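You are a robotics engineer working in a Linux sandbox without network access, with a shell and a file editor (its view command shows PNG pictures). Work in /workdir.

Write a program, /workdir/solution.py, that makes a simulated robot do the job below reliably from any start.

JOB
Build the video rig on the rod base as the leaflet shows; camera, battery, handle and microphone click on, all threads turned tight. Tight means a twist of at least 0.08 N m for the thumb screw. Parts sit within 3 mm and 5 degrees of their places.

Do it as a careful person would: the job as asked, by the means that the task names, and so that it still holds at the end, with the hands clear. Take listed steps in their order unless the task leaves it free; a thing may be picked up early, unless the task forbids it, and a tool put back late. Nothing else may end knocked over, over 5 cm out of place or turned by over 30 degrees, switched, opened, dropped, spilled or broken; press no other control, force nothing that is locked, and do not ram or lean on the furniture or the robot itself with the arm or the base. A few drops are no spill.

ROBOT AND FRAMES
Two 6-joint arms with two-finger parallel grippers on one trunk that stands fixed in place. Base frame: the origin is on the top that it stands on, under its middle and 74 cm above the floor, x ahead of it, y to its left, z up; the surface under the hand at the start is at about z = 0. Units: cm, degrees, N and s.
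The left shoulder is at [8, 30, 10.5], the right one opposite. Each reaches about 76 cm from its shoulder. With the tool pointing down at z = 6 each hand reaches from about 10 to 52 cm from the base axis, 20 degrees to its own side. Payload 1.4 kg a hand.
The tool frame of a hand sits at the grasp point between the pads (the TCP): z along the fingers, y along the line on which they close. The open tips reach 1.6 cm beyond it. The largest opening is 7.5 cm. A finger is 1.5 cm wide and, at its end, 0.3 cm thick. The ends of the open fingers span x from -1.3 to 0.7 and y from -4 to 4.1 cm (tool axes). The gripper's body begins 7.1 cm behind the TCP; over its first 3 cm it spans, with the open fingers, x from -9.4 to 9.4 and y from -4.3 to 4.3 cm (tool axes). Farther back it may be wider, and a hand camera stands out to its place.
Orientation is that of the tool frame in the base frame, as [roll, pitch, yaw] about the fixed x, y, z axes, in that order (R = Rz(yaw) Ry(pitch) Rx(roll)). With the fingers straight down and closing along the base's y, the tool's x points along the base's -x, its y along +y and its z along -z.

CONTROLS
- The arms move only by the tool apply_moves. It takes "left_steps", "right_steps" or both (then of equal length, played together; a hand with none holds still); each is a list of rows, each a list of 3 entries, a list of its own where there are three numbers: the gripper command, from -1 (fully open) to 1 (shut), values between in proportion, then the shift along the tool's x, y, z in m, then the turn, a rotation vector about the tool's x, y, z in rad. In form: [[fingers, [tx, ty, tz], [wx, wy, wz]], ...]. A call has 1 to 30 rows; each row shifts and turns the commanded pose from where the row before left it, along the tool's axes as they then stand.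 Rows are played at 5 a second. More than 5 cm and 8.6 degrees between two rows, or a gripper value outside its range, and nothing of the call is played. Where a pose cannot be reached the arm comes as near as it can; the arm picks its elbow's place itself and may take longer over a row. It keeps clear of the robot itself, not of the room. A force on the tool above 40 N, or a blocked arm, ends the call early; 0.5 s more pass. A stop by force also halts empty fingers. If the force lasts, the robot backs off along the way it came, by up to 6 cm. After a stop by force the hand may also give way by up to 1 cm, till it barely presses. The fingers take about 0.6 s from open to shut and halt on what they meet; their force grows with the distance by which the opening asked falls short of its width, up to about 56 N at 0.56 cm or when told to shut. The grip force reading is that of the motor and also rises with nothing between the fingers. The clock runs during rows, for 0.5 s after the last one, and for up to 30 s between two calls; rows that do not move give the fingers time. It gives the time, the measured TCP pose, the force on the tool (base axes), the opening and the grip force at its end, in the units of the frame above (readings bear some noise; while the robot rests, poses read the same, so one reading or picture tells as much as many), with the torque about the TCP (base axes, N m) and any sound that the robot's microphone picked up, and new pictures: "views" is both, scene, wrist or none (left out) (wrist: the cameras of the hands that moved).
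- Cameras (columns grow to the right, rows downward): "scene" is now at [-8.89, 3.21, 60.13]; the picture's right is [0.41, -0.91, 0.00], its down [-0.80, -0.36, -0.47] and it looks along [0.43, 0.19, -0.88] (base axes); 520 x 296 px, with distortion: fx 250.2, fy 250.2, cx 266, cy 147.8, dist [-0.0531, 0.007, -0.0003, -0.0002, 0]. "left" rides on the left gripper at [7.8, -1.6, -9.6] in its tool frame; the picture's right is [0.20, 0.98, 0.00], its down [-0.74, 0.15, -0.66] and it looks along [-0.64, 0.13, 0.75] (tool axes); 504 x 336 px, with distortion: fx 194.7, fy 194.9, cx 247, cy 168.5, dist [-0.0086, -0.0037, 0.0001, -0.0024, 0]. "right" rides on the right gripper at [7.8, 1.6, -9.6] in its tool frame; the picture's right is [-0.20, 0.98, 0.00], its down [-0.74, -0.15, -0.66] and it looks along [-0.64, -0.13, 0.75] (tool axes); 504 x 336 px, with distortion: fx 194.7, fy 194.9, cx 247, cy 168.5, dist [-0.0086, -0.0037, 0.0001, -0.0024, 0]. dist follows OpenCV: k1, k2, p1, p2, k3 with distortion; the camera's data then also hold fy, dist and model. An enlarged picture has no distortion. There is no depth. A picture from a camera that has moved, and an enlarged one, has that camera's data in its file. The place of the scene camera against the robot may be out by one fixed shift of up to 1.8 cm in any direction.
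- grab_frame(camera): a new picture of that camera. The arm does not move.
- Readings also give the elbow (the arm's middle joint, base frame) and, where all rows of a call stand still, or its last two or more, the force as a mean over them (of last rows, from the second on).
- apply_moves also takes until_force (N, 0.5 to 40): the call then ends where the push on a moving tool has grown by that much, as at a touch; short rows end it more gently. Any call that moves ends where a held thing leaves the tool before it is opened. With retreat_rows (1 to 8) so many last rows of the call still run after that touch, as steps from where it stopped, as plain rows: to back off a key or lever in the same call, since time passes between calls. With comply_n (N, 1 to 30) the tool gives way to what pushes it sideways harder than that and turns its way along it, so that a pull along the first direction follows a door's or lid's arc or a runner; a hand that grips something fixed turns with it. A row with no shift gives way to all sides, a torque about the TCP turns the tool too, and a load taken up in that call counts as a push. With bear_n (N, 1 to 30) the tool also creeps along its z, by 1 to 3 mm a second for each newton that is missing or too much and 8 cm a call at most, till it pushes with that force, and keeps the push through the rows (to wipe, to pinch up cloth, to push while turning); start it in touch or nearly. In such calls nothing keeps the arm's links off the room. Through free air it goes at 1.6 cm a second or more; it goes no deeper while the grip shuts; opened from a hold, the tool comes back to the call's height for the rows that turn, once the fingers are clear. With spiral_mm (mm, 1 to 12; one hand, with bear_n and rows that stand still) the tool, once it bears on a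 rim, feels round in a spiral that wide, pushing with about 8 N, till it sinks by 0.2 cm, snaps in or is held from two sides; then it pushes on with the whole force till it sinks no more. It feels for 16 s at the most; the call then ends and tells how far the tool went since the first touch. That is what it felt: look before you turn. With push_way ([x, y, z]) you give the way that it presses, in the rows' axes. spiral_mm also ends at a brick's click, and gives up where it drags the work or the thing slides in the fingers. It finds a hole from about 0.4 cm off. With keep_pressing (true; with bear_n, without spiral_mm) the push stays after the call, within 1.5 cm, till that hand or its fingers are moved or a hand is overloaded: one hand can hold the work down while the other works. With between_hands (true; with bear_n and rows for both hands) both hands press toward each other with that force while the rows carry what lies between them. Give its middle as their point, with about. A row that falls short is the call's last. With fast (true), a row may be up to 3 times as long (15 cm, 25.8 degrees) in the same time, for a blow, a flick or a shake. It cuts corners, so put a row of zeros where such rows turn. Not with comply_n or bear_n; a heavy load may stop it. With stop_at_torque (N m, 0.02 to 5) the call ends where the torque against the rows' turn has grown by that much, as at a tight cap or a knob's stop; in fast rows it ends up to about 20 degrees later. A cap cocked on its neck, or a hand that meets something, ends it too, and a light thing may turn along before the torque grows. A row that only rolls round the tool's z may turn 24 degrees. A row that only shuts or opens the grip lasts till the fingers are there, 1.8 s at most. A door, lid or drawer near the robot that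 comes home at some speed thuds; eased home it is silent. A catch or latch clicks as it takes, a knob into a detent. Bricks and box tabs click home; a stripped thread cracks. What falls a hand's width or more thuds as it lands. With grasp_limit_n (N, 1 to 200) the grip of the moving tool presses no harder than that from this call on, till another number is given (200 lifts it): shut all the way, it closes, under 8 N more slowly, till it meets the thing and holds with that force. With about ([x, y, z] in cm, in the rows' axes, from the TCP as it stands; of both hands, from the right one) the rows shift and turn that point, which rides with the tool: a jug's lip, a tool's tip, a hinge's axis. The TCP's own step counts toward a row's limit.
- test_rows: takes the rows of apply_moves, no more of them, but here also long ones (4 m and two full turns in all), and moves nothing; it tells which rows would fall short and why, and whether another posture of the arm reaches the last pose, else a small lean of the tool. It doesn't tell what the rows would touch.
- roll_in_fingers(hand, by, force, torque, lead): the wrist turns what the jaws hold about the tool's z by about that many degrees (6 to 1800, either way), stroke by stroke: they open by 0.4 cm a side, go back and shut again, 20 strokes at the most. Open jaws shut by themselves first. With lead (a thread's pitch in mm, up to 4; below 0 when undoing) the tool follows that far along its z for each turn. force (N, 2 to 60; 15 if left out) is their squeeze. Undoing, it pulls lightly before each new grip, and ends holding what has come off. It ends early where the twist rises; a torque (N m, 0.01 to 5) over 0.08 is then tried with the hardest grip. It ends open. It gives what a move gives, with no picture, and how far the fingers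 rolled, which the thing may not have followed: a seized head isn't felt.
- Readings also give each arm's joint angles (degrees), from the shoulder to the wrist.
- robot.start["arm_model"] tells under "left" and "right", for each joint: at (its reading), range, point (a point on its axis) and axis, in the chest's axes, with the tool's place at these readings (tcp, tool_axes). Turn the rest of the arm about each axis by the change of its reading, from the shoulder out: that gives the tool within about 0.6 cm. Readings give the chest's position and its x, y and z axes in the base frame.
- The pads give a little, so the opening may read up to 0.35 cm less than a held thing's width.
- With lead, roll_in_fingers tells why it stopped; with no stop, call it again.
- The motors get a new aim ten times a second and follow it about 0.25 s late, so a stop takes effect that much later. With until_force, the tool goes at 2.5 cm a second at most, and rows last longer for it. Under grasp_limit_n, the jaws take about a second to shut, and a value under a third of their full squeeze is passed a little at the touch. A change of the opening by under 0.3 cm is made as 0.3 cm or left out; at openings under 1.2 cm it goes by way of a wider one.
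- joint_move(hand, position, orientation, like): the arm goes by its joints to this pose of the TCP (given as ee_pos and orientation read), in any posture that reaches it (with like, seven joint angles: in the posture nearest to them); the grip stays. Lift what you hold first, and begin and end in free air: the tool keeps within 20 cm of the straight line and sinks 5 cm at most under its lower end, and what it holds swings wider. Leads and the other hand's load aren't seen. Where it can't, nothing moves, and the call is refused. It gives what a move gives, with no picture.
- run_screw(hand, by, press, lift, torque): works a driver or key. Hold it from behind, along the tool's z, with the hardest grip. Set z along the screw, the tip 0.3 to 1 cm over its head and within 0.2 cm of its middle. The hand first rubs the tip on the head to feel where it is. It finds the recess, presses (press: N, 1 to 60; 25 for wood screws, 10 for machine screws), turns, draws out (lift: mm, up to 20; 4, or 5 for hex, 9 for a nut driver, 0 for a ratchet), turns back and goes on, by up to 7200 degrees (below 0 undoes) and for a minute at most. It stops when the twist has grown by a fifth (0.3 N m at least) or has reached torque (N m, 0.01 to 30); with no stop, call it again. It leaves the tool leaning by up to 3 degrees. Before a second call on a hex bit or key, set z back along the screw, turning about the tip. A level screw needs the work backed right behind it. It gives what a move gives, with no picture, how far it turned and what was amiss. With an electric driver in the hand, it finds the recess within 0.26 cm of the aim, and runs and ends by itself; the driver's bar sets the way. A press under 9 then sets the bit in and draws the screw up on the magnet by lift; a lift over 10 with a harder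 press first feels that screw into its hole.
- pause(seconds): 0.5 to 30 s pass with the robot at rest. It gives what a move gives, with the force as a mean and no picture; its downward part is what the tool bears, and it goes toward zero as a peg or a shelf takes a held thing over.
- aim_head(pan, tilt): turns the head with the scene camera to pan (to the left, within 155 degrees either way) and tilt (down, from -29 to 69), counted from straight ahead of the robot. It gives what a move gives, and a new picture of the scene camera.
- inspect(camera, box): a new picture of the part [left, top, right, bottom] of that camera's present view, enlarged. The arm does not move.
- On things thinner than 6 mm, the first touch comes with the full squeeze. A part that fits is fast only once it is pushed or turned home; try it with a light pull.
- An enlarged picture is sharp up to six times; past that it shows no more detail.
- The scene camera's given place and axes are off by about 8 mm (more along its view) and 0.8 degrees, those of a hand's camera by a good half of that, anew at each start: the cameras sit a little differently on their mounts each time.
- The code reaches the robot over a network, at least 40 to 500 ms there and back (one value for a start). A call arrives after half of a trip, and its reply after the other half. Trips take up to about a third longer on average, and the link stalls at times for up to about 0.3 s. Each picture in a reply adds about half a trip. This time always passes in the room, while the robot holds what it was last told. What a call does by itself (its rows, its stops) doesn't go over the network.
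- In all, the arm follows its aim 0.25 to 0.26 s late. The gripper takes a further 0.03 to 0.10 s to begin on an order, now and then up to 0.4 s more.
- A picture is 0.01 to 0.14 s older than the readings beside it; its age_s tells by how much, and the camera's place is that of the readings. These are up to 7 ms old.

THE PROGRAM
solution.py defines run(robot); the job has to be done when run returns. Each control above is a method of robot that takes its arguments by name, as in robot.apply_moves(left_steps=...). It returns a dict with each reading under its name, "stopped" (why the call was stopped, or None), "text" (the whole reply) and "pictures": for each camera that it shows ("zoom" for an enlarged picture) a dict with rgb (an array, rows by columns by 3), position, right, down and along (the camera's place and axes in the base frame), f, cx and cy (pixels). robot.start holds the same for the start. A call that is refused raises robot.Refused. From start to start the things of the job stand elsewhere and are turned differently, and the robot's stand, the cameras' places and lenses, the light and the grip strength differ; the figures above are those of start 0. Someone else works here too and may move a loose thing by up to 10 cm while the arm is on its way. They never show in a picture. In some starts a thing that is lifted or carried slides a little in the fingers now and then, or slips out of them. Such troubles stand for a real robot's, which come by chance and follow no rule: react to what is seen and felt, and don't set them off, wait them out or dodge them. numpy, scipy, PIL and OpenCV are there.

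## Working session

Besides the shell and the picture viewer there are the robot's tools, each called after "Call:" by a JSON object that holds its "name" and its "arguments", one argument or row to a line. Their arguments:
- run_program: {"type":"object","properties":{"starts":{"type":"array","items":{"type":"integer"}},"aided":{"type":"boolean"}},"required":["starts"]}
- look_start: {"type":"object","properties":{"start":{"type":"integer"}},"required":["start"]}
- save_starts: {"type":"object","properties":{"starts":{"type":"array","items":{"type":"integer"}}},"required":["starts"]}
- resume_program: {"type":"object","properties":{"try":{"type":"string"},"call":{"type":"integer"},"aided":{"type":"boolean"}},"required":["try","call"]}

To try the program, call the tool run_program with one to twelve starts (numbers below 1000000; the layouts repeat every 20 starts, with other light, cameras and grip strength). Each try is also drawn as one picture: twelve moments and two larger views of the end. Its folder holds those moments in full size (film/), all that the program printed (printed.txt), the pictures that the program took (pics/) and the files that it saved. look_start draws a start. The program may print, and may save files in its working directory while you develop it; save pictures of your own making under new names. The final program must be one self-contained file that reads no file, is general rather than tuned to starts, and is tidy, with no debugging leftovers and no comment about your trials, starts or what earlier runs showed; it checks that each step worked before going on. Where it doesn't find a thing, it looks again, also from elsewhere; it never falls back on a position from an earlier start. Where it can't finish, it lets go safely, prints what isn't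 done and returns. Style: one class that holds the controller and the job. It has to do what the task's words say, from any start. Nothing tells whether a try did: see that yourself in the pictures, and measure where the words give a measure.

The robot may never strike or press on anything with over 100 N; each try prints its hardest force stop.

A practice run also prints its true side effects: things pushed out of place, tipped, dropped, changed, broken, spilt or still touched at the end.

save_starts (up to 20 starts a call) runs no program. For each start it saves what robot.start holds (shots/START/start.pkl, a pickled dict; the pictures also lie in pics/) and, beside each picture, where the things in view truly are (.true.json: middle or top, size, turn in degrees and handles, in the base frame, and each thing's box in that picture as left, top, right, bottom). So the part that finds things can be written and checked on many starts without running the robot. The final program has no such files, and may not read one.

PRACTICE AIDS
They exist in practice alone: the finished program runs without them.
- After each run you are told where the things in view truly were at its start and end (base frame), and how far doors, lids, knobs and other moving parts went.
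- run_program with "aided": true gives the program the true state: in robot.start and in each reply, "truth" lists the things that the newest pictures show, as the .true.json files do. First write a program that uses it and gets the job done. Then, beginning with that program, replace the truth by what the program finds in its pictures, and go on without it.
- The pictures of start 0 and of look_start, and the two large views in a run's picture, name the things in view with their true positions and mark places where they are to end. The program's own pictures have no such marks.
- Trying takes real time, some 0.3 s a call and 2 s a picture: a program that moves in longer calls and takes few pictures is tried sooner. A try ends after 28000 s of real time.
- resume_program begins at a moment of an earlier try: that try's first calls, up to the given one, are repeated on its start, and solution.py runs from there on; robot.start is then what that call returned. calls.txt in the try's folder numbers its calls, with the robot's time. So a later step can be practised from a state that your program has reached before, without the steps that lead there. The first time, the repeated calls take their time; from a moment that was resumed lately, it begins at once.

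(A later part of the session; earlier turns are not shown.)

```bash
cd /workdir; cat src/h_job.py; cat dev/x6.py; cat dev/x5.py; cat dev/t54.py
```

```text
    # ------------------------------------------------------------ the job

    def prepare(self):
        """Clear the view, find everything and learn the arms' errors."""
        for hand in HANDS:
            now = self.joints(hand)
            self.glide(hand, [now, raised(now), raised(parked(hand)), parked(hand)])
        self.find_bench()
        self.search(self.tiles(), self.missing())
        self.headroom = 7.0 * bool(self.missing())
        for hand in HANDS:
            self.calibrate(hand)
        self.margin, self.headroom = 1.5, 0.0
        self.free_base()
        self.look_around()

    def look_around(self):
        """Look from above with the hands' cameras for the parts that are still missing."""
        spots = np.array([(14, 2), (14, 26), (14, -22), (-3, -22), (-3, 28), (8, 44), (8, -36), (-12, 2), (2, 12), (2, -10)])
        for name in set(self.missing()) & set(self.last_seen):
            spots = spots[np.argsort(np.linalg.norm(spots - self.last_seen[name][:2], axis=1))]
        for x, y in spots + self.rng.uniform(-2, 2, spots.shape):
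            hand = "left" if y > self.values["stand"][1, 3] else "right"
            if not self.missing() or any(map(self.held, HANDS)):
                break
            self.park(other_hand(hand))
            self.headroom = 10.0
            try:
                seen = self.peer(hand, np.array([x, y, 1.0]), 30, [])
            finally:
                self.headroom = 0.0
            if seen:
                view = self.take(hand)
                self.observe_bench([view])
                self.search([view], self.missing())

    def survey(self):
        """Check that the loose parts still lie where they were, and find those that do not."""
        self.park(*HANDS)
        views = self.tiles()
        self.observe_bench(views, [(0.4, 3), (3, 12)])
        for name in self.loose():
            if self.shows("scene", name) > 0.5 and not any(self.match(view, name, 0.8) for view in views):
                self.doubt(name, 0.1, 1.0)
                if not self.regard(name, "scene", least=0.75):
                    self.forget(name)
        self.search(views, self.missing())
        if self.last_seen:
            self.look_around()
            self.last_seen = {}

    def bring(self, name, goals, moves=None):
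        """Take a part to one of its goals, planning anew after each grasp."""
        for count in range(12):
            moves = moves if moves and not count else self.plan(name, goals)
            if not moves:
                raise RuntimeError(f"no way to move the {name}")
            self.doing = name, moves[0]
            if self.parents[name] != moves[0].hand:
                self.pick(name, moves[0])
            elif moves[0].to is None:
                self.doing = name, moves[1]
                self.hand_over(name, moves[1])
            elif self.put(name, moves[0]) and moves[0].to.final:
                return
        raise RuntimeError(f"the {name} took too many grasps")

    def set_aside(self, name):
        self.bring(name, self.free_places(name, final=True))

    def goal(self, step):
        kind, carrier, at, way = STEPS[step]
        return make_place(frame(at), unit(way), np.linalg.norm(way), self.pose(carrier), final=True, carrier=carrier,
                          step=step, steepness=-0.999 if kind == "screw" else 0.5)

    def fetch(self, step):
        """Bring the handiest part for a step to its place, after clearing what is in its way."""
        def spares():
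            return [name for name in self.parts if PARTS.get(name) == STEPS[step][0] and name not in self.entered]
        for name in filter(None, map(self.held, HANDS)):
            if name not in spares() or self.in_the_way(name, self.goal(step)):
                self.set_aside(name)
        if not spares():
            self.park(*HANDS)
            self.look_around()
        for attempt in range(7):
            names = [name for name in spares() if self.parents[name] in HANDS] or spares()
            if not names:
                raise RuntimeError(f"the {step} was not found")
            goal = self.goal(step)
            plans = {name: self.plan(name, [goal]) for name in names}
            name = min(names, key=lambda name: plans[name][0].total if plans[name] else np.inf)
            blockers = self.in_the_way(name, goal)
            if plans[name] and not blockers:
                return self.bring(name, [goal], plans[name])
            if self.parents[name] in HANDS:
                self.set_aside(name)
            elif attempt == 0 and not blockers:
                self.verify(name)
            else:
                near = self.neighbours(name, goal)
                blockers = blockers or [other for other in near if self.plan(name, [goal], [other])][:1]
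                other = next((other for other in blockers + near if self.plan(other, self.free_places(other, final=True))), None)
                if other is None:
                    break
                self.set_aside(other)
        self.squeeze = min(self.squeeze + 0.15, 0.45)
        raise RuntimeError(f"no way to bring the {step} to its place")

    def verify(self, name):
        """Make sure where a part lies, or give it up as lost."""
        self.doubt(name, 0.4, 4)
        if not self.confirm(name) or name not in self.entered and not self.lies_steadily(name):
            self.forget(name)
        elif name not in self.entered:
            self.ground(name)
        elif self.gap(name, self.entered[name].to) > self.entered[name].to.depth + 0.2:
            del self.entered[name]

    def error(self, name):
        """How far a part is from its place, as a share of what is allowed; a long guide sees to the sides."""
        place = self.entered[name].to
        axis, pose, goal = self.parts[name].axis, self.pose(name), self.short_of(place, 0)
        angle = apart(pose, goal)[1] if axis is None else np.degrees(np.linalg.norm((pose - goal)[:3, axis]))
        distance = np.linalg.norm(self.middle(name) - self.middle(name, goal))
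        return max(distance / (0.6 if place.depth > 2 else 0.3), angle / 5,
                   abs(self.gap(name, place)) / WIDEST_GAPS.get(PARTS[name], 0.3))

    def adjust(self, name):
        """Take hold of a part that is in its opening again, till it sits where it should."""
        move, allowance = self.entered[name], -0.04
        for _ in range(4):
            if self.parents[name] not in HANDS:
                if self.error(name) < 0.7 and (PARTS[name] != "screw" or name in self.tight):
                    return
                self.doing, move.to.aside = (name, move), np.zeros(3)
                self.seize(name, move)
            self.finish(name, move.to, allowance)
            self.leave(name, move)
            allowance = np.clip(allowance - 0.5 * self.gap(name, move.to), -0.4, 0.4)
        if self.error(name) > 1.3:
            raise RuntimeError(f"the {name} does not sit in its place")

    def click_on(self, name):
        """Press a part that stands on its seat till it has snapped in."""
        move, tried = self.entered[name], []
        if self.parents[name] in HANDS:
            self.finish(name, move.to)
            self.leave(name, move)
        while not self.clicked(name):
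            if len(tried) == 3 or self.error(name) > 2:
                del self.entered[name]
                raise RuntimeError(f"the {name} did not click on")
            self.click(name, tried)

    def fit(self, step):
        """Do one step of the leaflet, or what is left of it."""
        def begun():
            return next((name for name, move in self.entered.items() if move.to.step == step), None)
        if begun() is None:
            self.survey()
            self.fetch(step)
        name = begun()
        if name in PRESS_POINTS:
            self.click_on(name)
        else:
            self.adjust(name)
        self.placed[step], self.doing, self.squeeze = name, (None, None), 0.0

    def blame(self, name, move):
        """Make the grasp that was in use, and those like it, dearer for later plans."""
        distance, angle = apart(self.parts[name].spins[:, None] @ move.grasp, self.parts[name].grasps)
        self.mishaps[name] = self.mishaps.get(name, 0) + 1.2 * np.any((distance < 1.5) & (angle < 17), 0)
        if self.parents[name] == other_hand(move.hand):
            self.fumbles.append(name)

    def close_to(self, name, place):
        return place is not None and apart(self.pose(name), self.short_of(place, 0))[0] < place.depth + 2

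    def check_hold(self, hand, move):
        """Grip again; a part that is gone may have dropped into its place, or else is lost."""
        name = self.held(hand)
        self.set_fingers(hand, 0, grasp_limit_n=200)
        if self.opening(hand) > EMPTY:
            self.doubt(name, 0.3, 5)
            self.review(name, hand)
        elif self.close_to(name, move.to) and move.to.step:
            self.entered[name] = move
            self.release(name, move.to)
        else:
            self.forget(name)

    def recover(self, start_over):
        """After a mishap, stop pushing, get clear, and see where the part in question is."""
        name, move = self.doing
        if name in self.parts:
            self.blame(name, move)
        for hand in filter(self.held, HANDS):
            self.check_hold(hand, move)
        self.relax(*HANDS)
        for hand in filter(self.idle, HANDS):
            self.set_fingers(hand, min(self.opening(hand) + 1.0, WIDEST))
            with contextlib.suppress(RuntimeError):
                self.withdraw(hand)
        if name in self.parts and self.parents[name] not in HANDS:
            self.verify(name)
        elif name in self.parts and (name not in self.entered or start_over and move.to.depth > 2):
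            if self.close_to(name, move.to):
                self.retreat(name, move.to)
            if start_over:
                self.set_aside(name)

    def persist(self, action, *arguments):
        """Try something a few times, recovering in between; tells whether it worked."""
        for attempt in range(9):
            try:
                if attempt:
                    self.recover(attempt % 2 == 0)
                action(*arguments)
                return True
            except (RuntimeError, ValueError, LookupError, self.robot.Refused) as trouble:
                print(f"Trouble: {trouble}.")
        return False

    def look_over(self):
        """See the parts that are only slid on once more, and take up the steps of those that have shifted again."""
        self.park(*HANDS)
        for name, most in (("hood", 0.9), ("green filter", 1.4), ("orange filter", 1.4)):
            if name in self.parts:
                self.verify(name)
            if name not in self.entered or self.error(name) > most:
                self.placed.pop(name, None)

    def stand_down(self):
        """Set down what the hands hold and take them clear."""
        for name in filter(None, map(self.held, HANDS)):
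            if name in self.entered:
                self.leave(name, self.entered[name])
            else:
                self.set_aside(name)
        self.park(*HANDS)

    def let_go(self):
        """As a last resort, lower what is still held as far as there is room, and open the fingers."""
        for hand in filter(self.held, HANDS):
            name = self.held(hand)
            joints = self.joints_for(hand, shifted(self.pose(hand), -np.outer(np.arange(0.4, 40, 0.4), Z)))
            free = (leeway(joints) > 0) & (self.room(hand, joints, self.opening(hand), (), self.load(hand)) > 0.05)
            if free[0]:
                self.drive(hand, joints[np.cumsum(~free) == 0])
            self.set_fingers(hand, self.parts[name].opening(self.opening(hand)))
            self.attach(name, "bench")
            self.withdraw(hand)
        self.park(*HANDS)

    def steps_left(self):
        return [step for step in STEPS if step not in self.placed]

    def build(self):
        going, looks_left = self.persist(self.prepare), {"battery": 2, None: 3}
        while going and self.steps_left():
            going = self.persist(self.fit, self.steps_left()[0])
            coming = next(iter(self.steps_left()), None)
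            if going and looks_left.get(coming):
                looks_left[coming] -= 1
                self.persist(self.look_over)
        if not self.persist(self.stand_down):
            with contextlib.suppress(RuntimeError, self.robot.Refused):
                self.let_go()
        print("Not done: " + ", ".join(self.steps_left()) + "." if self.steps_left() else "The rig is built.")


def run(robot):
    RigBuilder(robot).build()
class J(Dev):
    def regard(j,name,*a,**k):
        g=Dev.regard(j,name,*a,**k)
        if name in j.entered: j.log('TRUTH aside',j.entered[name].to.aside,'est',j.middle('hood',j.relation('hood','base')[0]),j.truth('hood'),j.truth('green'),j.truth('orange'))
        return g
def run(robot):
    import traceback
    j=J(robot,'/workdir/runs/050_start33/ck/668.pkl');j.patience=3
    try:
        with contextlib.redirect_stdout(j.out):
            place=j.entered['hood'].to;place.offset[1,3]=13.65
            for step in ('hood','green filter','orange filter'): j.persist(j.fit,step)
            j.look_over()
    except BaseException: j.log('CRASH', traceback.format_exc()[-900:])
    finally: j.finish_log()
def run(robot):
    import io, traceback
    j=Dev(robot);j.patience=14
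    try:
        with contextlib.redirect_stdout(j.out): j.build()
    except BaseException: j.log('CRASH', traceback.format_exc()[-900:])
    finally: j.finish_log()
    print('left', j.steps_left()[:1], 'troubles', getattr(j, 'troubles', 0))
from ld import *
import re
E={}
for run in sorted(glob.glob('/workdir/runs/050_*')+glob.glob('/workdir/runs/049_*')):
    c=pickle.load(open(run+'/calls.pkl','rb'));T={};last={}
    for n,name,k,r in c:
        for t in r.get('truth') or []:
            if 'centre' in t: last[t['name']]=t
        T[n]=dict(last)
    txt=open(run+'/log.txt').read();rows=[]
    for m in re.finditer(r'^\[(\d+) .*?\] CHECKPOINT (STEP (green filter|orange filter|battery|handle)|end)',txt,re.M):
        n=int(m.group(1));d=pickle.load(open(f'{run}/ck/{n}.pkl','rb'))
        for nm,tn,mid in (('hood','matte box hood',(0,3.17,5.205)),('lens support','lens support',(0,0,2)),('camera','box camera',(0,3.85,3.29))):
            if nm in d['entered'] and d['parents'][nm]=='base':
                b=T[n]['rod base'];e=carry(d['values'][nm],np.array([mid]))[0];t=np.array(T[n][tn]['centre'])-[*b['centre'][:2],0]
                E.setdefault(nm,[]).append(e-t)
                if nm=='hood': rows.append((e[0],t[0]))
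    if rows: print(run[14:],np.array(rows).T.round(2).tolist())
for k,v in E.items(): print(k,np.mean(v,0),np.std(v,0))
```

```bash
cd /workdir; cat src/d_belief.py
```

```text
# ---------------------------------------------------------------- the controller

class RigBuilder:
    """Keeps one joint estimate of the arms, cameras and parts, and builds the rig with it."""

    def __init__(self, robot):
        self.robot = robot
        self.rng = np.random.default_rng(0)
        self.kinds = kinds_of_parts()
        self.stand, self.keep_out = stand_shape(), keep_out_shape()
        self.bench, self.furniture = bench_shapes(base_solids() + holder_solids())
        self.building_room = shape([box(both(7), (-12, 27), (0, 20), "white")], 5)
        self.slots, self.parents, self.values, self.cov = {}, {}, {}, np.zeros((0, 0))
        self.parts, self.entered, self.placed, self.tight, self.snaps = {}, {}, {}, set(), 0
        self.doing, self.handled, self.mishaps, self.fumbles = (None, None), set(), {}, []
        self.false_leads, self.refuted, self.last_seen = [], {}, {}
        self.lenses, self.board = dict(robot.start["pictures"]), {}
        self.motors, self.grip = {}, {hand: -1.0 for hand in HANDS}
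        self.margin, self.headroom, self.squeeze = 4.0, 0.0, 0.0
        self.note(robot.start)
        self.aims = dict(self.motors)
        self.add("stand", "bench", np.eye(4), spread([2, 2, 0.3], [0.8, 0.8, 2]))
        self.add("base", "bench", np.eye(4), np.zeros((6, 6)))
        for hand in HANDS:
            mount = inverse(self.tool_reading(hand)) @ make_view(self.lenses[hand]).given
            self.add(hand + " arm", "stand", np.zeros(6), np.radians(1.6) ** 2 * np.eye(6))
            self.add(hand, hand + " arm", np.eye(4), GIVE)
            self.add(hand + " camera", hand, mount, spread([0.3, 0.3, 0.7], 0.5))

    # ------------------------------------------------------------ the estimate

    def add(self, name, parent, value, cov):
        """Enter a pose on its parent, or an arm's joint offsets, in the estimate."""
        if name not in self.slots:
            self.slots[name] = slice(len(self.cov), len(self.cov) + 6)
            self.cov = np.pad(self.cov, (0, 6))
        slot = self.slots[name]
        self.cov[slot] = self.cov[:, slot] = 0
        self.cov[slot, slot] = cov
        self.parents[name], self.values[name] = parent, value

    def locate(self, name):
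        """A pose in the world, and the rates at which the estimate's errors twist it."""
        if name == "bench":
            return np.eye(4), np.zeros((6, len(self.cov)))
        pose, rates = self.locate(self.parents[name])
        step, own = self.values[name], np.eye(6)
        if step.ndim == 1:
            hand = name.split()[0]
            points, axes, step = skeleton(hand, self.joints(hand))
            own = np.vstack([(np.cross(axes, step[:3, 3] - points) @ step[:3, :3]).T, (axes @ step[:3, :3]).T])
        rates = adjoint(inverse(step)) @ rates
        rates[:, self.slots[name]] += own
        return pose @ step, rates

    def pose(self, name):
        return self.locate(name)[0]

    def relation(self, name, base):
        """One pose as seen from another, with its rates."""
        (pose, rates), (origin, origin_rates) = self.locate(name), self.locate(base)
        seen = inverse(origin) @ pose
        return seen, rates - adjoint(inverse(seen)) @ origin_rates

    def attach(self, name, parent):
        """From now on the part rides on another parent."""
        change = np.eye(len(self.cov))
        self.values[name], change[self.slots[name]] = self.relation(name, parent)
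        self.cov = change @ self.cov @ change.T
        self.parents[name] = parent

    def relabel(self, name, spin):
        """Turn the frame of a part back by one of its symmetries."""
        slot, change = self.slots[name], adjoint(spin)
        self.values[name] = self.values[name] @ inverse(spin)
        self.cov[slot] = change @ self.cov[slot]
        self.cov[:, slot] = self.cov[:, slot] @ change.T

    def squared(self, name):
        return name in PARTS and self.parents[name] in HANDS and self.parts[name].firm

    def slack(self, name, shift, degrees):
        """Covariance of how a part may have moved: between the pads, along its opening, or over the table."""
        kind = self.parts[name]
        if self.parents[name] in HANDS:
            free, origin = (1, 0, 1, 0, 1, 0), inverse(self.values[name])
        elif name in self.entered:
            place = self.entered[name].to
            free, origin = np.r_[place.out, 0, 0, 0] + (place.depth < 0.8), frame(kind.model.middle)
        else:
            free, origin = (1, 1, 0, 0, 0, 1), frame(kind.model.middle, self.pose(name)[:3, :3].T)
        most = np.repeat([shift, degrees], 3)
        least = 0 if self.squared(name) else np.minimum(most / 5, np.repeat([0.06, 2], 3))
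        cov = spread(*np.where(free, most, least).reshape(2, 3))
        return without_spin(kind, adjoint(origin) @ cov @ adjoint(origin).T)

    def doubt(self, name, shift, degrees):
        """Allow for a part having moved by about so much."""
        self.cov[self.slots[name], self.slots[name]] += self.slack(name, shift, degrees)

    def absorb(self, rates, info, pull):
        """Take in a measurement of a twist, given in information form."""
        cross = self.cov @ rates.T
        gain = cross @ np.linalg.inv(np.eye(6) + info @ rates @ cross)
        change = gain @ pull
        self.cov -= gain @ info @ cross.T
        self.cov = (self.cov + self.cov.T) / 2
        for name, slot in self.slots.items():
            value = self.values[name]
            self.values[name] = value + change[slot] if value.ndim == 1 else value @ from_twist(change[slot])

    def ground(self, name):
        """Take in that a loose part neither floats nor sinks into what it lies on."""
        solids = self.model(name).solids
        points = np.vstack([part.points for part in solids])
        rounding = np.concatenate([np.full(len(part.points), part.rounding) for part in solids])
        for highest in (0.65, -0.02, -0.02, -0.02):
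            pose, rates = self.locate(name)
            at = carry(pose, points)
            room = at[:, 2] - rounding - floor_height(at, -0.4)
            propped = min(gaps(model, carry(inverse(place), at), rounding, 0.3).min() for model, place in self.obstacles([name]))
            if room.min() > highest or room.min() < -0.6 or propped < min(room.min(), 0.3):
                break
            rise = np.r_[pose[2, :3], np.cross(points[room.argmin()], pose[2, :3])]
            self.absorb(rates, np.outer(rise, rise) / 0.03 ** 2, -rise * room.min() / 0.03 ** 2)

    def lies_steadily(self, name):
        """Whether a loose part, as estimated, lies on one of its sides or else on an edge or another thing."""
        kind, pose = self.parts[name], self.pose(name)
        downs = (kind.twins[:, None] @ kind.spins)[..., :3, :3] @ -pose[2, :3]
        return (np.max(downs @ np.transpose(kind.rests + kind.falls)) > (0.95 if kind.axis is None else 0.985)
                or np.ptp(floor_height(carry(pose, kind.hull))) > 0 or self.crowding(kind, pose, self.obstacles([name]), 1).min() < 0.4)

    def note(self, reply):
        """Take in the readings of a reply."""
        self.reply = reply
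        self.snaps += str(reply.get("heard")).count("snap") - str(reply.get("heard")).count("pop")
        for hand in HANDS:
            angles = np.radians(reply[hand + "_joint angles"])[[0, 1, 3, 4, 5, 6]] - [0, 0, 0, 0, np.pi / 2, 0]
            angles[[0, 4, 5]] *= -SIDE[hand]
            motors = (angles + solve_arm(hand, self.tool_reading(hand))) / 2
            if hand in self.slots:
                kept, slot = np.exp(-np.linalg.norm(motors - self.motors[hand]) / 0.5), self.slots[hand]
                self.values[hand] = from_twist(kept * to_twist(self.values[hand]))
                self.cov[slot] *= kept
                self.cov[:, slot] *= kept
                self.cov[slot, slot] += (1 - kept ** 2) * GIVE
            self.motors[hand] = motors
        return reply

    def tool_reading(self, hand):
        axes = Rotation.from_euler("xyz", self.reply[hand + "_orientation"], degrees=True).as_matrix()
        return frame(self.reply[hand + "_ee_pos"], axes)

    def opening(self, hand):
        return self.reply[hand + "_grip_width"]

    def burden(self, hand):
        """The middle of what a hand holds, in the tool's frame, and its weight."""
        name = self.held(hand)
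        return (np.zeros(3), 0.0) if name is None else (self.middle(name, self.values[name]), self.parts[name].weight)

    def lag(self, hand):
        """How far the motors trail their aim, beyond what the burden explains."""
        return self.aims[hand] - self.motors[hand] + torques(hand, self.motors[hand], *self.burden(hand)) / STIFFNESS

    def joints(self, hand):
        """The true angles of an arm's joints."""
        motors, play = self.motors[hand], BACKLASH * np.clip(2 * self.lag(hand) / FRICTION_LAG, -1, 1)
        return motors + self.values[hand + " arm"] + sag(hand, motors, *self.burden(hand)) - play

    def joints_for(self, hand, tools, lean=0.0):
        """Joint angles for poses of the tool, which may lean outward by some degrees to reach them."""
        tools = inverse(self.values["stand"]) @ tools @ inverse(self.values[hand])
        joints, used = solve_arm(hand, tools), 0
        for _ in range(5 * (lean > 0)):
            used = np.clip(used + 0.3 * (joints[..., 3] - UPPER[3] + 0.02), 0, np.radians(lean))
            plane = turn(2, joints[..., 0])
            axes = plane @ turn(1, -used) @ np.swapaxes(plane, -1, -2) @ tools[..., :3, :3]
            joints = solve_arm(hand, frame(tools[..., :3, 3], axes))
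        return joints

    def model(self, name):
        if name in HANDS:
            return fingers_shape(self.opening(name))
        return self.bench if name == "bench" else self.parts[name].model

    def middle(self, name, pose=None):
        return carry(self.pose(name) if pose is None else pose, self.model(name).middle[None])[0]

    def held(self, hand):
        return next((name for name in self.parts if self.parents[name] == hand), None)

    def loose(self):
        return [name for name in PARTS if name in self.parts and self.parents[name] not in HANDS and name not in self.entered]

    def surface_height(self, spots):
        """The height of the table, the board or the rod base under spots."""
        on_base = carry(inverse(self.pose("base")), np.c_[spots[:, :2], np.zeros(len(spots))])
        return np.where((np.abs(on_base[:, :2]) < (4.6, 9)).all(1), 4.8, floor_height(spots))

    def free_base(self):
        """From now on, allow for the rod base shifting on the board."""
        self.bench, self.furniture = bench_shapes(holder_solids())
        self.parts["base"] = SimpleNamespace(model=shape(base_solids()), axis=None, faintest=0.3)

    # ------------------------------------------------------------ seeing

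    def take(self, camera, points=None, zoom=6.0):
        """A picture of a camera, enlarged around points of the world if there are any."""
        if points is None:
            picture = self.robot.grab_frame(camera=camera)["pictures"][camera]
        else:
            lens = self.lenses[camera]
            size = np.array(np.shape(lens["rgb"])[1::-1])
            seen = carry(inverse(self.pose(camera + " camera")), points)
            rays = (seen[:, :2] / np.maximum(seen[:, 2:], 1)).clip(-1.5, 1.5)
            square = np.sum(rays ** 2, 1, keepdims=True)
            bent = rays * (1 + lens["dist"][0] * square + lens["dist"][1] * square ** 2)
            pixels = (lens["f"] * bent + [lens["cx"], lens["cy"]]).clip(0, size)
            half = size / 2 * np.clip(np.max(1.15 * np.ptp(pixels, axis=0) / size), 1 / zoom, 0.98)
            middle = np.clip((pixels.min(0) + pixels.max(0)) / 2, half + 1, size - half - 1)
            edges = [int(round(edge)) for edge in np.r_[middle - half, middle + half]]
            picture = self.robot.inspect(camera=camera, box=edges)["pictures"]["zoom"]
        view = make_view(picture)
        view.camera, view.board = camera, self.board.get(camera)
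        return view

    def balls(self, hand, joints=None):
        """The balls of an arm and its hand in the world, in some posture or as they stand now."""
        arm, arm_radii, tool = arm_balls(hand, self.joints(hand) if joints is None else joints)
        middles, radii = hand_balls(hand, self.opening(hand))
        return carry(self.values["stand"], np.vstack([arm, carry(tool @ self.values[hand], middles)])), np.r_[arm_radii, radii]

    def screen(self, camera, name):
        """A test for which points, in a camera's frame, lie behind the arms or behind other things."""
        eye = self.pose(camera + " camera")
        middles, radii = (np.concatenate(column) for column in zip(*map(self.balls, HANDS)))
        middles = carry(inverse(eye), middles)
        reach = np.linalg.norm(middles, axis=1)
        radii = radii + 0.05 + 0.004 * reach
        ahead = (reach > 6) & (name not in HANDS)
        middles, radii, reach = middles[ahead], radii[ahead], reach[ahead]
        others = [(self.model(other), inverse(self.pose(other)) @ eye)
                  for other in ["bench", *self.parts, *{camera} & set(HANDS)] if other != name]

        def blocked(points):
            rays, distance = unit(points), np.linalg.norm(points, axis=1)
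            along = rays @ middles.T
            inside = radii ** 2 - reach ** 2 + along ** 2
            out = np.any((inside > 0) & (along > 0) & (along - np.sqrt(inside.clip(0)) < distance[:, None]), 1)
            for model, into in others:
                out |= hidden(model, into[:3, 3], carry(into, points - 0.25 * rays), None, 0.05)
            return out
        return blocked

    def match(self, view, name, least=0.6, tries=1):
        """The best fit of a known thing to a picture, if it shows well enough."""
        seen, rates = self.relation(name, view.camera + " camera")
        model, blocked = self.model(name), self.screen(view.camera, name)
        cov = rates @ self.cov @ rates.T + about_middle(model, seen, 0.05, 0.3)
        fits = [track(view, model, seen, cov, rng, blocked) for rng in [None] * (name in PARTS) + [self.rng] * tries]
        fit = max((fit for fit in fits if fit), key=lambda fit: fit.support - fit.surprise, default=None)
        if fit is None or fit.count < 20 or fit.share < least or fit.surprise > 24:
            return None
        if name in self.parts:
            fit.colour = colour_match(view, model, fit.pose, blocked)
            if fit.colour < self.parts[name].faintest * least:
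                return None
        return fit

    def observe(self, view, name, least=0.6, tries=1):
        """Take in where a picture shows a known thing."""
        fit = self.match(view, name, least, tries)
        if fit is not None:
            model, (seen, rates) = self.model(name), self.relation(name, view.camera + " camera")
            misfit = about_middle(model, seen, 0.02, 0.1)
            if name in PARTS:
                along_ray = (model.middle - inverse(seen)[:3, 3]) * 0.035 / model.radius
                misfit[:3, :3] += np.outer(along_ray, along_ray)
            if self.squared(name):
                hold = adjoint(inverse(self.values[name]))
                misfit += hold @ spread((0, 0.05, 0), (0.6, 0, 0.6)) @ hold.T
            soften = np.linalg.inv(np.eye(6) + fit.info @ misfit)
            self.absorb(rates, soften @ fit.info, soften @ (fit.info @ fit.twist + fit.pull))
        return fit

    def pinched(self, name):
        """Whether a part that a hand holds reaches in between the pads."""
        pads = carry(inverse(self.values[name]), corners((-0.5, 0, 0.5), 0, (-0.4, 0.3, 0.9, 1.4)))
        return self.parents[name] not in HANDS or gaps(self.model(name), pads, np.zeros(len(pads)), 1).min() < 0.25

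    def follow(self, views, name, slips, least=0.6):
        """Take in where pictures show a part; together they decide whether it has slipped by some cm and degrees."""
        values, cov, outcomes = self.values, self.cov, []
        showing = [self.shows(view.camera, name) > 0.2 for view in views]
        for (shift, degrees), first in [((0, 0), 0), *itertools.product(slips, range(len(views)))]:
            self.values, self.cov = dict(values), cov.copy()
            self.doubt(name, shift, degrees)
            fits = [self.observe(views[first], name, 0.78 if shift else least, 2 if shift else 1)]
            if not shift or fits[0] and self.pinched(name):
                fits += [self.observe(view, name, least) for view in views if view is not views[first]]
                score = sum(fit.support * fit.colour - fit.surprise for fit in fits if fit)
                outcomes.append((0.95 * score - 12 - degrees / 2 if shift else score, any(fits), self.values, self.cov))
            if not shift and any(fits) and all(fit and fit.share > 0.9 and fit.surprise < 6 for fit in itertools.compress(fits, showing)):
                break
        _, seen, self.values, self.cov = max(outcomes, key=lambda outcome: outcome[0])
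        return seen

    def observe_bench(self, views, slips=()):
        """Take in where pictures show the board and the rod base."""
        for view in views:
            self.observe(view, "bench")
        if "base" in self.parts:
            self.doubt("base", 0.02, 0.1)
            self.follow(views, "base", slips)

    def shows(self, camera, name):
        """The share of a part's near side that a camera can see."""
        size = np.array(np.shape(self.lenses[camera]["rgb"])[1::-1])
        view = SimpleNamespace(f=self.lenses[camera]["f"], size=size, centre=size / 2)
        return near_side(view, self.model(name), self.relation(name, camera + " camera")[0], self.screen(camera, name))[2].mean()

    def outline_of(self, name, grow=0.0):
        points = carry(self.pose(name), self.model(name).points)
        return np.vstack([points + grow * way for way in (X, -X, Y, -Y)])

    def learn_board(self, view):
        """Take the board's colour in this camera as the reference for all other colours."""
        points = carry(inverse(self.pose(view.camera + " camera")), corners(np.arange(-9, 20), np.arange(-34, 48), 0.85))
        points = points[in_picture(view, project(view, points))]
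        column, row = project(view, points[~self.screen(view.camera, None)(points)]).astype(int).T
        view.board = self.board[view.camera] = np.median(view.image[row, column], 0)

    # ------------------------------------------------------------ finding things

    def aim_head(self, pan, tilt):
        before = self.lenses["scene"]
        self.lenses["scene"] = self.note(self.robot.aim_head(pan=pan, tilt=tilt))["pictures"]["scene"]
        view = make_view(self.lenses["scene"])
        error = inverse(make_view(before).given) @ self.values["scene camera"] if "scene camera" in self.slots else np.eye(4)
        self.add("scene camera", "stand", view.given @ error, spread(1.3, 0.9))
        view.camera = "scene"
        return view

    def tiles(self):
        """Two enlarged scene pictures that cover the work area."""
        return [self.take("scene", corners((-12, 22), both(19, y), 2), 2.0) for y in (-15, 29)]

    def find_bench(self):
        spots = corners(np.arange(14, 48, 0.6), np.arange(-48, 48, 0.6), 0)
        for pan, tilt in ((0, 55), (-20, 52), (20, 52)):
            view = self.aim_head(pan, tilt)
            pixels = project(view, carry(inverse(view.given), spots))
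            column, row = pixels[in_picture(view, pixels)].astype(int).T
            colours = view.image[row, column]
            warmth = np.log((colours[:, 1] + 20) / (colours[:, 2] + 20))
            view.board = np.median(colours[warmth > np.percentile(warmth, 60)], 0)
            fits = [track(view, self.bench, inverse(view.given) @ pose, spread(1.3, [1, 1, 2]), self.rng)
                    for _, pose in 2 * guesses(view, view.given, self.bench, 0, [-Z], spots[:, :2], lambda at: 0 * at[:, 0], 2)]
            fit = max((fit for fit in fits if fit), key=lambda fit: fit.support, default=None)
            if fit is None or fit.share < 0.45:
                continue
            found = view.given @ fit.pose
            self.values["stand"] = inverse(frame(found[:3, 3] * [1, 1, 0], turn(2, np.arctan2(found[1, 0], found[0, 0]))))
            self.values["scene camera"] = inverse(fit.pose @ self.values["stand"])
            views = self.tiles()
            if all([self.observe(tile, "bench", 0.45, 2) for tile in views]):
                self.learn_board(view)
                return self.find_leaflet(view)
        raise RuntimeError("the rod base was not found")

    def find_leaflet(self, view):
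        """See where the leaflet leans behind the board."""
        model, eye = leaflet_shape(), self.pose("scene camera")
        poses = [frame((25.5, y, 0.7), turn(1, np.radians(30.2))) for y in np.arange(-10, 23, 4)]
        cov = about_middle(model, poses[0], (2, 2, 0.05), (0.05, 0.2, 3))
        fits = [fit for pose in poses if (fit := track(view, model, inverse(eye) @ pose, cov, self.rng)) and fit.share > 0.6]
        if fits:
            self.keep_out = keep_out_shape(eye @ max(fits, key=lambda fit: fit.support).pose)

    def mask_known(self, view):
        """Rule out the colours of what has been found already, where it lies in the picture."""
        view.colours = None
        maps, back = colour_maps(view), inverse(self.pose(view.camera + " camera"))
        for hand in HANDS:
            middles, radii = self.balls(hand)
            for middle, radius in zip(carry(back, middles), radii):
                if middle[2] > 6:
                    for colour in LOOK_ALIKES[1]:
                        cv2.circle(maps[COLOURS.index(colour)], tuple(project(view, middle).astype(int).tolist()),
                                   int(view.f * radius / middle[2]), 0.1, -1)
        for model, pose in self.obstacles():
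            seen = back @ pose
            for part in model.solids[:1] if model is self.keep_out else model.solids:
                points = carry(seen, part.points + part.rounding * np.sign(part.points - part.middle))
                if points[:, 2].min() > 2:
                    rim = cv2.convexHull(np.round(project(view, points)).astype(np.int32))
                    for colour in next(group for group in LOOK_ALIKES if part.colour in group):
                        cv2.fillConvexPoly(maps[COLOURS.index(colour)], rim, 0.1)

    def clashes(self, kind, pose):
        """Whether a part at this pose would lie inside something else."""
        points = carry(pose, kind.hull)
        return any(np.mean(gaps(model, carry(inverse(at), points), np.zeros(len(points)), 0.1) < -0.3) > 0.25
                   for model, at in self.obstacles())

    def identify(self, view, name, near, reach):
        """Look for a part within reach of a point of the world, and enter it if it is clearly there."""
        kind, eye = self.kinds[PARTS[name]], self.pose(view.camera + " camera")
        self.mask_known(view)
        steps = np.arange(-reach, reach + 0.1, 0.3)

        def likely(downs, count):
            spots = corners(steps, steps, 0)[:, :2] + near[:2]
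            return [pose for _, pose in guesses(view, eye, kind.model, kind.key, downs, spots, self.surface_height, count)
                    if not self.clashes(kind, pose)]
        poses = [(pose, OVERHANGING if np.ptp(floor_height(carry(pose, kind.hull))) else RESTING, 1.0)
                 for pose in likely(kind.rests + kind.falls, 10)]
        if name in self.handled:
            poses += [(pose, PROPPED, 0.85) for pose in likely(kind.tilts, 25)]
        poses += [(seat, SEATED, 1.2) for seat in SEATS.get(PARTS[name], []) if np.linalg.norm(seat[:2, 3] - near[:2]) < reach + 2]
        blocked, best = self.screen(view.camera, name), (0, None, None)
        for (pose, play, bonus), rng in itertools.product(poses, (None, self.rng)):
            fit = track(view, kind.model, inverse(eye) @ pose, looseness(kind, pose, *play), rng, blocked)
            if fit is not None and fit.count > 25 and fit.share > 0.74:
                colour, shown = colour_match(view, kind.model, fit.pose, blocked), near_side(view, kind.model, fit.pose, blocked)[2]
                score = bonus * fit.support * colour ** 2
                clear = colour > max(kind.faintest, 0.43 / fit.share) and shown.mean() > 0.55
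                if clear and score > best[0] and (play is SEATED or not self.clashes(kind, eye @ fit.pose)):
                    best = score, eye @ fit.pose, play
        if best[1] is None:
            return False
        expected = self.values[name][:3, :3] if name in self.handled else AS_LAID_OUT
        pose = max(best[1] @ kind.twins, key=lambda twin: np.sum(twin[:3, :3] * expected))
        self.add(name, "bench", pose, looseness(kind, pose, *best[2]))
        self.parts[name] = kind
        self.observe(view, name)
        if best[2] is not SEATED:
            self.ground(name)
        if best[2] in (OVERHANGING, PROPPED):
            ray = np.r_[0.4 * unit((eye[:3, 3] - self.middle(name)) @ self.pose(name)[:3, :3]), 0, 0, 0]
            self.cov[self.slots[name], self.slots[name]] += np.outer(ray, ray)
        return True

    def search(self, views, names):
        """Look for parts all over some pictures, and check each likely place in an enlarged one."""
        spots = corners(np.arange(-26, 28, 0.4), np.arange(-48, 60, 0.4), 0)[:, :2]
        for name in names:
            kind, likely = self.kinds[PARTS[name]], []
            for view in views:
                view.board = self.board[view.camera]
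                self.mask_known(view)
                eye, blocked = self.pose(view.camera + " camera"), self.screen(view.camera, name)
                likely += [(score, pose, view.camera) for score, pose in
                           guesses(view, eye, kind.model, kind.key, kind.rests + kind.falls, spots, self.surface_height, 6)
                           if not self.clashes(kind, pose)]
                likely += [(0.9 * colour_match(view, kind.model, inverse(eye) @ seat, blocked) ** 2, seat, view.camera)
                           for seat in SEATS.get(PARTS[name], [])]
            leads, tried = [], []
            for score, pose, camera in likely:
                near = carry(pose, kind.model.solids[kind.key].middle[None])[0]
                failures = sum(other == name and np.linalg.norm(near - spot) < 2 for other, spot in self.false_leads)
                refuted = camera == "scene" and np.linalg.norm(near - self.refuted.get(name, np.inf)) < 2
                leads += [(score * 0.7 ** failures, near, pose, camera)] * int(score > 0.1 and not refuted)
            for _, near, pose, camera in sorted(leads, key=lambda lead: -lead[0]):
                if len(tried) == 5 or any(np.linalg.norm(near - other) < 2 for other in tried):
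                    continue
                zoom = self.take(camera, carry(pose, 1.3 * (kind.model.points - kind.model.middle) + kind.model.middle),
                                 6.0 if camera == "scene" else 3.0)
                if self.identify(zoom, name, near, min(3.0, 0.6 * kind.model.radius + 0.3)):
                    break
                tried.append(near)
                self.false_leads.append((name, near))

    def missing(self):
        return [name for name in PARTS if name not in self.parts]

    def forget(self, name):
        self.last_seen[name] = self.pose(name)[:3, 3]
        self.attach(name, "bench")
        self.parts.pop(name, None)
        self.entered.pop(name, None)
        self.placed = {step: other for step, other in self.placed.items() if other != name}
```

```bash
cd /workdir/dev; cat fin.py; python3 fin.py 050 2>&1 | tail -40; grep TRUTH ../runs/054_start33/log.txt | cut -c1-220 | tail -30
```

```text
"true end places relative to the base, from an aided run's last replies"
import pickle,glob,sys,numpy as np,collections
np.set_printoptions(suppress=True,linewidth=190,precision=2)
NOM={'rig rod':(3,10.5,3),'thumb screw':(3,7.4,5.2),'lens support':(0,11.4,3.6),'box camera':(0,4.7,8.1),'matte box hood':(0,16.9,6.8),'green filter slide':(0,14.6,9.3),'orange filter slide':(0,16.4,9.3),'block battery':(0,-6.1,8),'top handle':(0,.8,14.4),'rig microphone':(0,.2,19.1)}
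tot=collections.defaultdict(list)
for run in sorted(glob.glob(f'/workdir/runs/{sys.argv[1]}_*')):
    last={}
    for c in pickle.load(open(run+'/calls.pkl','rb')):
        for t in c[3].get('truth') or []:
            if 'centre' in t: last[t['name'],t['centre'][0]>last.get(('rod base',0),{'centre':[0]})['centre'][0] if t['name'] in('rig rod','thumb screw') else 0]=t
    if ('rig microphone',0) not in last or last['rig microphone',0]['centre'][2]<15: continue
    b=last['rod base',0];a=np.radians((b['yaw']+45)%90-45);R=np.array([[np.cos(a),np.sin(a),0],[-np.sin(a),np.cos(a),0],[0,0,1]]);out=f"{run[-2:]} base{b['centre'][:2]} {b['yaw']}"
    for (n,side),t in last.items():
        if n in NOM:
            d=R@(np.array(t['centre'])-[*b['centre'][:2],0])-np.array(NOM[n])*[1 if side else -1,1,1];tot[n].append(d)
            if np.linalg.norm(d)>.17: out+=f' | {n.split()[-2][:3]}{n.split()[-1][:3]} {d}'
    print(out)
for n,v in tot.items(): print(n,np.mean(v,0),np.std(v,0))
20 base[25.0, 7.0] -90.0 | filsli [0.2 0.1 0. ]
22 base[30.0, 7.0] -90.0 | filsli [ 0.2 -0.1  0. ] | filsli [ 0.2 -0.1  0. ]
24 base[30.0, 1.9] -90.0 | rigrod [-0.1  0.1 -0.1] | boxhoo [-0.2  0.   0. ] | filsli [-0.2  0.1  0. ] | filsli [-0.2  0.1  0. ]
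25 base[30.0, 12.0] -90.0 | boxhoo [0.2 0.  0. ] | filsli [0.2 0.1 0. ] | filsli [0.2 0.2 0. ]
27 base[30.0, -18.0] -90.0
28 base[30.0, -8.0] -90.0 | filsli [0.2 0.  0. ]
29 base[30.0, -8.1] -90.0 | filsli [0.2 0.1 0. ] | filsli [0.2 0.2 0. ]
30 base[30.0, -18.0] -90.0 | filsli [0.2 0.1 0. ] | filsli [0.2 0.2 0. ]
31 base[30.0, -8.0] -90.0 | boxhoo [0.2 0.  0. ] | filsli [0.2 0.1 0. ] | filsli [0.2 0.  0. ]
33 base[30.0, 2.0] -90.0 | boxhoo [0.2 0.  0. ] | filsli [0.2 0.  0. ] | filsli [0.2 0.1 0. ]
34 base[30.1, -28.0] -90.0 | boxhoo [0.2 0.  0. ] | filsli [0.2 0.1 0. ] | filsli [0.2 0.1 0. ]
38 base[30.0, -18.1] -90.0 | filsli [-0.1  0.2  0. ]
rig rod [ 0.03  0.02 -0.1 ] [0.06 0.04 0.  ]
matte box hood [0.08 0.03 0.  ] [0.12 0.04 0.  ]
orange filter slide [0.12 0.07 0.  ] [0.14 0.06 0.  ]
green filter slide [0.12 0.09 0.  ] [0.13 0.1  0.  ]
thumb screw [-0.01 -0.    0.  ] [0.03 0.   0.  ]
box camera [-0.02 -0.    0.  ] [0.04 0.   0.  ]
block battery [-0.01 -0.    0.  ] [0.03 0.   0.  ]
top handle [0. 0. 0.] [0. 0. 0.]
rig microphone [0. 0. 0.] [0. 0. 0.]
lens support [ 0.03 -0.02  0.  ] [0.07 0.06 0.  ]
[672 1736s 20r] TRUTH aside [ 0.  0. -0.] est [-0.05 16.85  7.06] [([30.1, 18.8, 6.9], -91.0, 1)] [([43.0, 17.2, 5.8], -90.0, 0)] [([43.0, 22.8, 5.8], -90.0, 0)]
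[679 1744s 30r] TRUTH aside [ 0.  0. -0.] est [ 0.01 16.95  6.95] [([30.1, 18.9, 6.8], -90.0, 1)] [([43.0, 17.2, 5.8], -90.0, 0)] [([43.0, 22.8, 5.8], -90.0, 0)]
[721 1839s 119r] TRUTH aside [0. 0. 0.] est [ 0.02 16.92  6.99] [([30.1, 18.9, 6.8], -90.0, 1)] [([30.1, 16.7, 9.4], -91.0, 1)] [([43.0, 22.8, 5.8], -90.0, 0)]
[728 1846s 131r] TRUTH aside [0. 0. 0.] est [ 0.03 16.93  7.02] [([30.1, 18.9, 6.8], -90.0, 1)] [([30.2, 16.6, 9.3], -90.0, 1)] [([43.0, 22.8, 5.8], -90.0, 0)]
[768 1933s 224r] TRUTH aside [0. 0. 0.] est [ 0.02 16.95  7.02] [([30.1, 18.9, 6.8], -91.0, 1)] [([30.2, 16.7, 9.3], -91.0, 1)] [([30.2, 18.5, 9.3], -91.0, 1)]
[775 1941s 237r] TRUTH aside [0. 0. 0.] est [ 0.07 16.96  7.  ] [([30.2, 18.9, 6.8], -91.0, 1)] [([30.2, 16.7, 9.3], -91.0, 1)] [([30.2, 18.5, 9.3], -91.0, 1)]
[782 1970s 253r] TRUTH aside [ 0.  0. -0.] est [ 0.09 16.94  7.01] [([30.2, 18.9, 6.8], -91.0, 1)] [([30.2, 16.7, 9.3], -91.0, 1)] [([30.2, 18.5, 9.3], -91.0, 1)]
[783 1970s 254r] TRUTH aside [ 0.  0. -0.] est [ 0.1  16.94  7.02] [([30.2, 18.9, 6.8], -91.0, 1)] [([30.2, 16.7, 9.3], -91.0, 1)] [([30.2, 18.5, 9.3], -91.0, 1)]
[786 1974s 258r] TRUTH aside [0. 0. 0.] est [ 0.12 16.96  7.02] [([30.2, 18.9, 6.8], -91.0, 1)] [([30.2, 16.7, 9.3], -91.0, 1)] [([30.2, 18.5, 9.3], -91.0, 1)]
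[787 1974s 259r] TRUTH aside [0. 0. 0.] est [ 0.13 16.96  7.02] [([30.2, 18.9, 6.8], -91.0, 1)] [([30.2, 16.7, 9.3], -91.0, 1)] [([30.2, 18.5, 9.3], -91.0, 1)]
[790 1979s 263r] TRUTH aside [0. 0. 0.] est [ 0.13 16.95  7.01] [([30.2, 18.9, 6.8], -91.0, 1)] [([30.2, 16.7, 9.3], -91.0, 1)] [([30.2, 18.5, 9.3], -91.0, 1)]
[791 1979s 265r] TRUTH aside [0. 0. 0.] est [ 0.13 16.95  7.01] [([30.2, 18.9, 6.8], -91.0, 1)] [([30.2, 16.7, 9.3], -91.0, 1)] [([30.2, 18.5, 9.3], -91.0, 1)]
```

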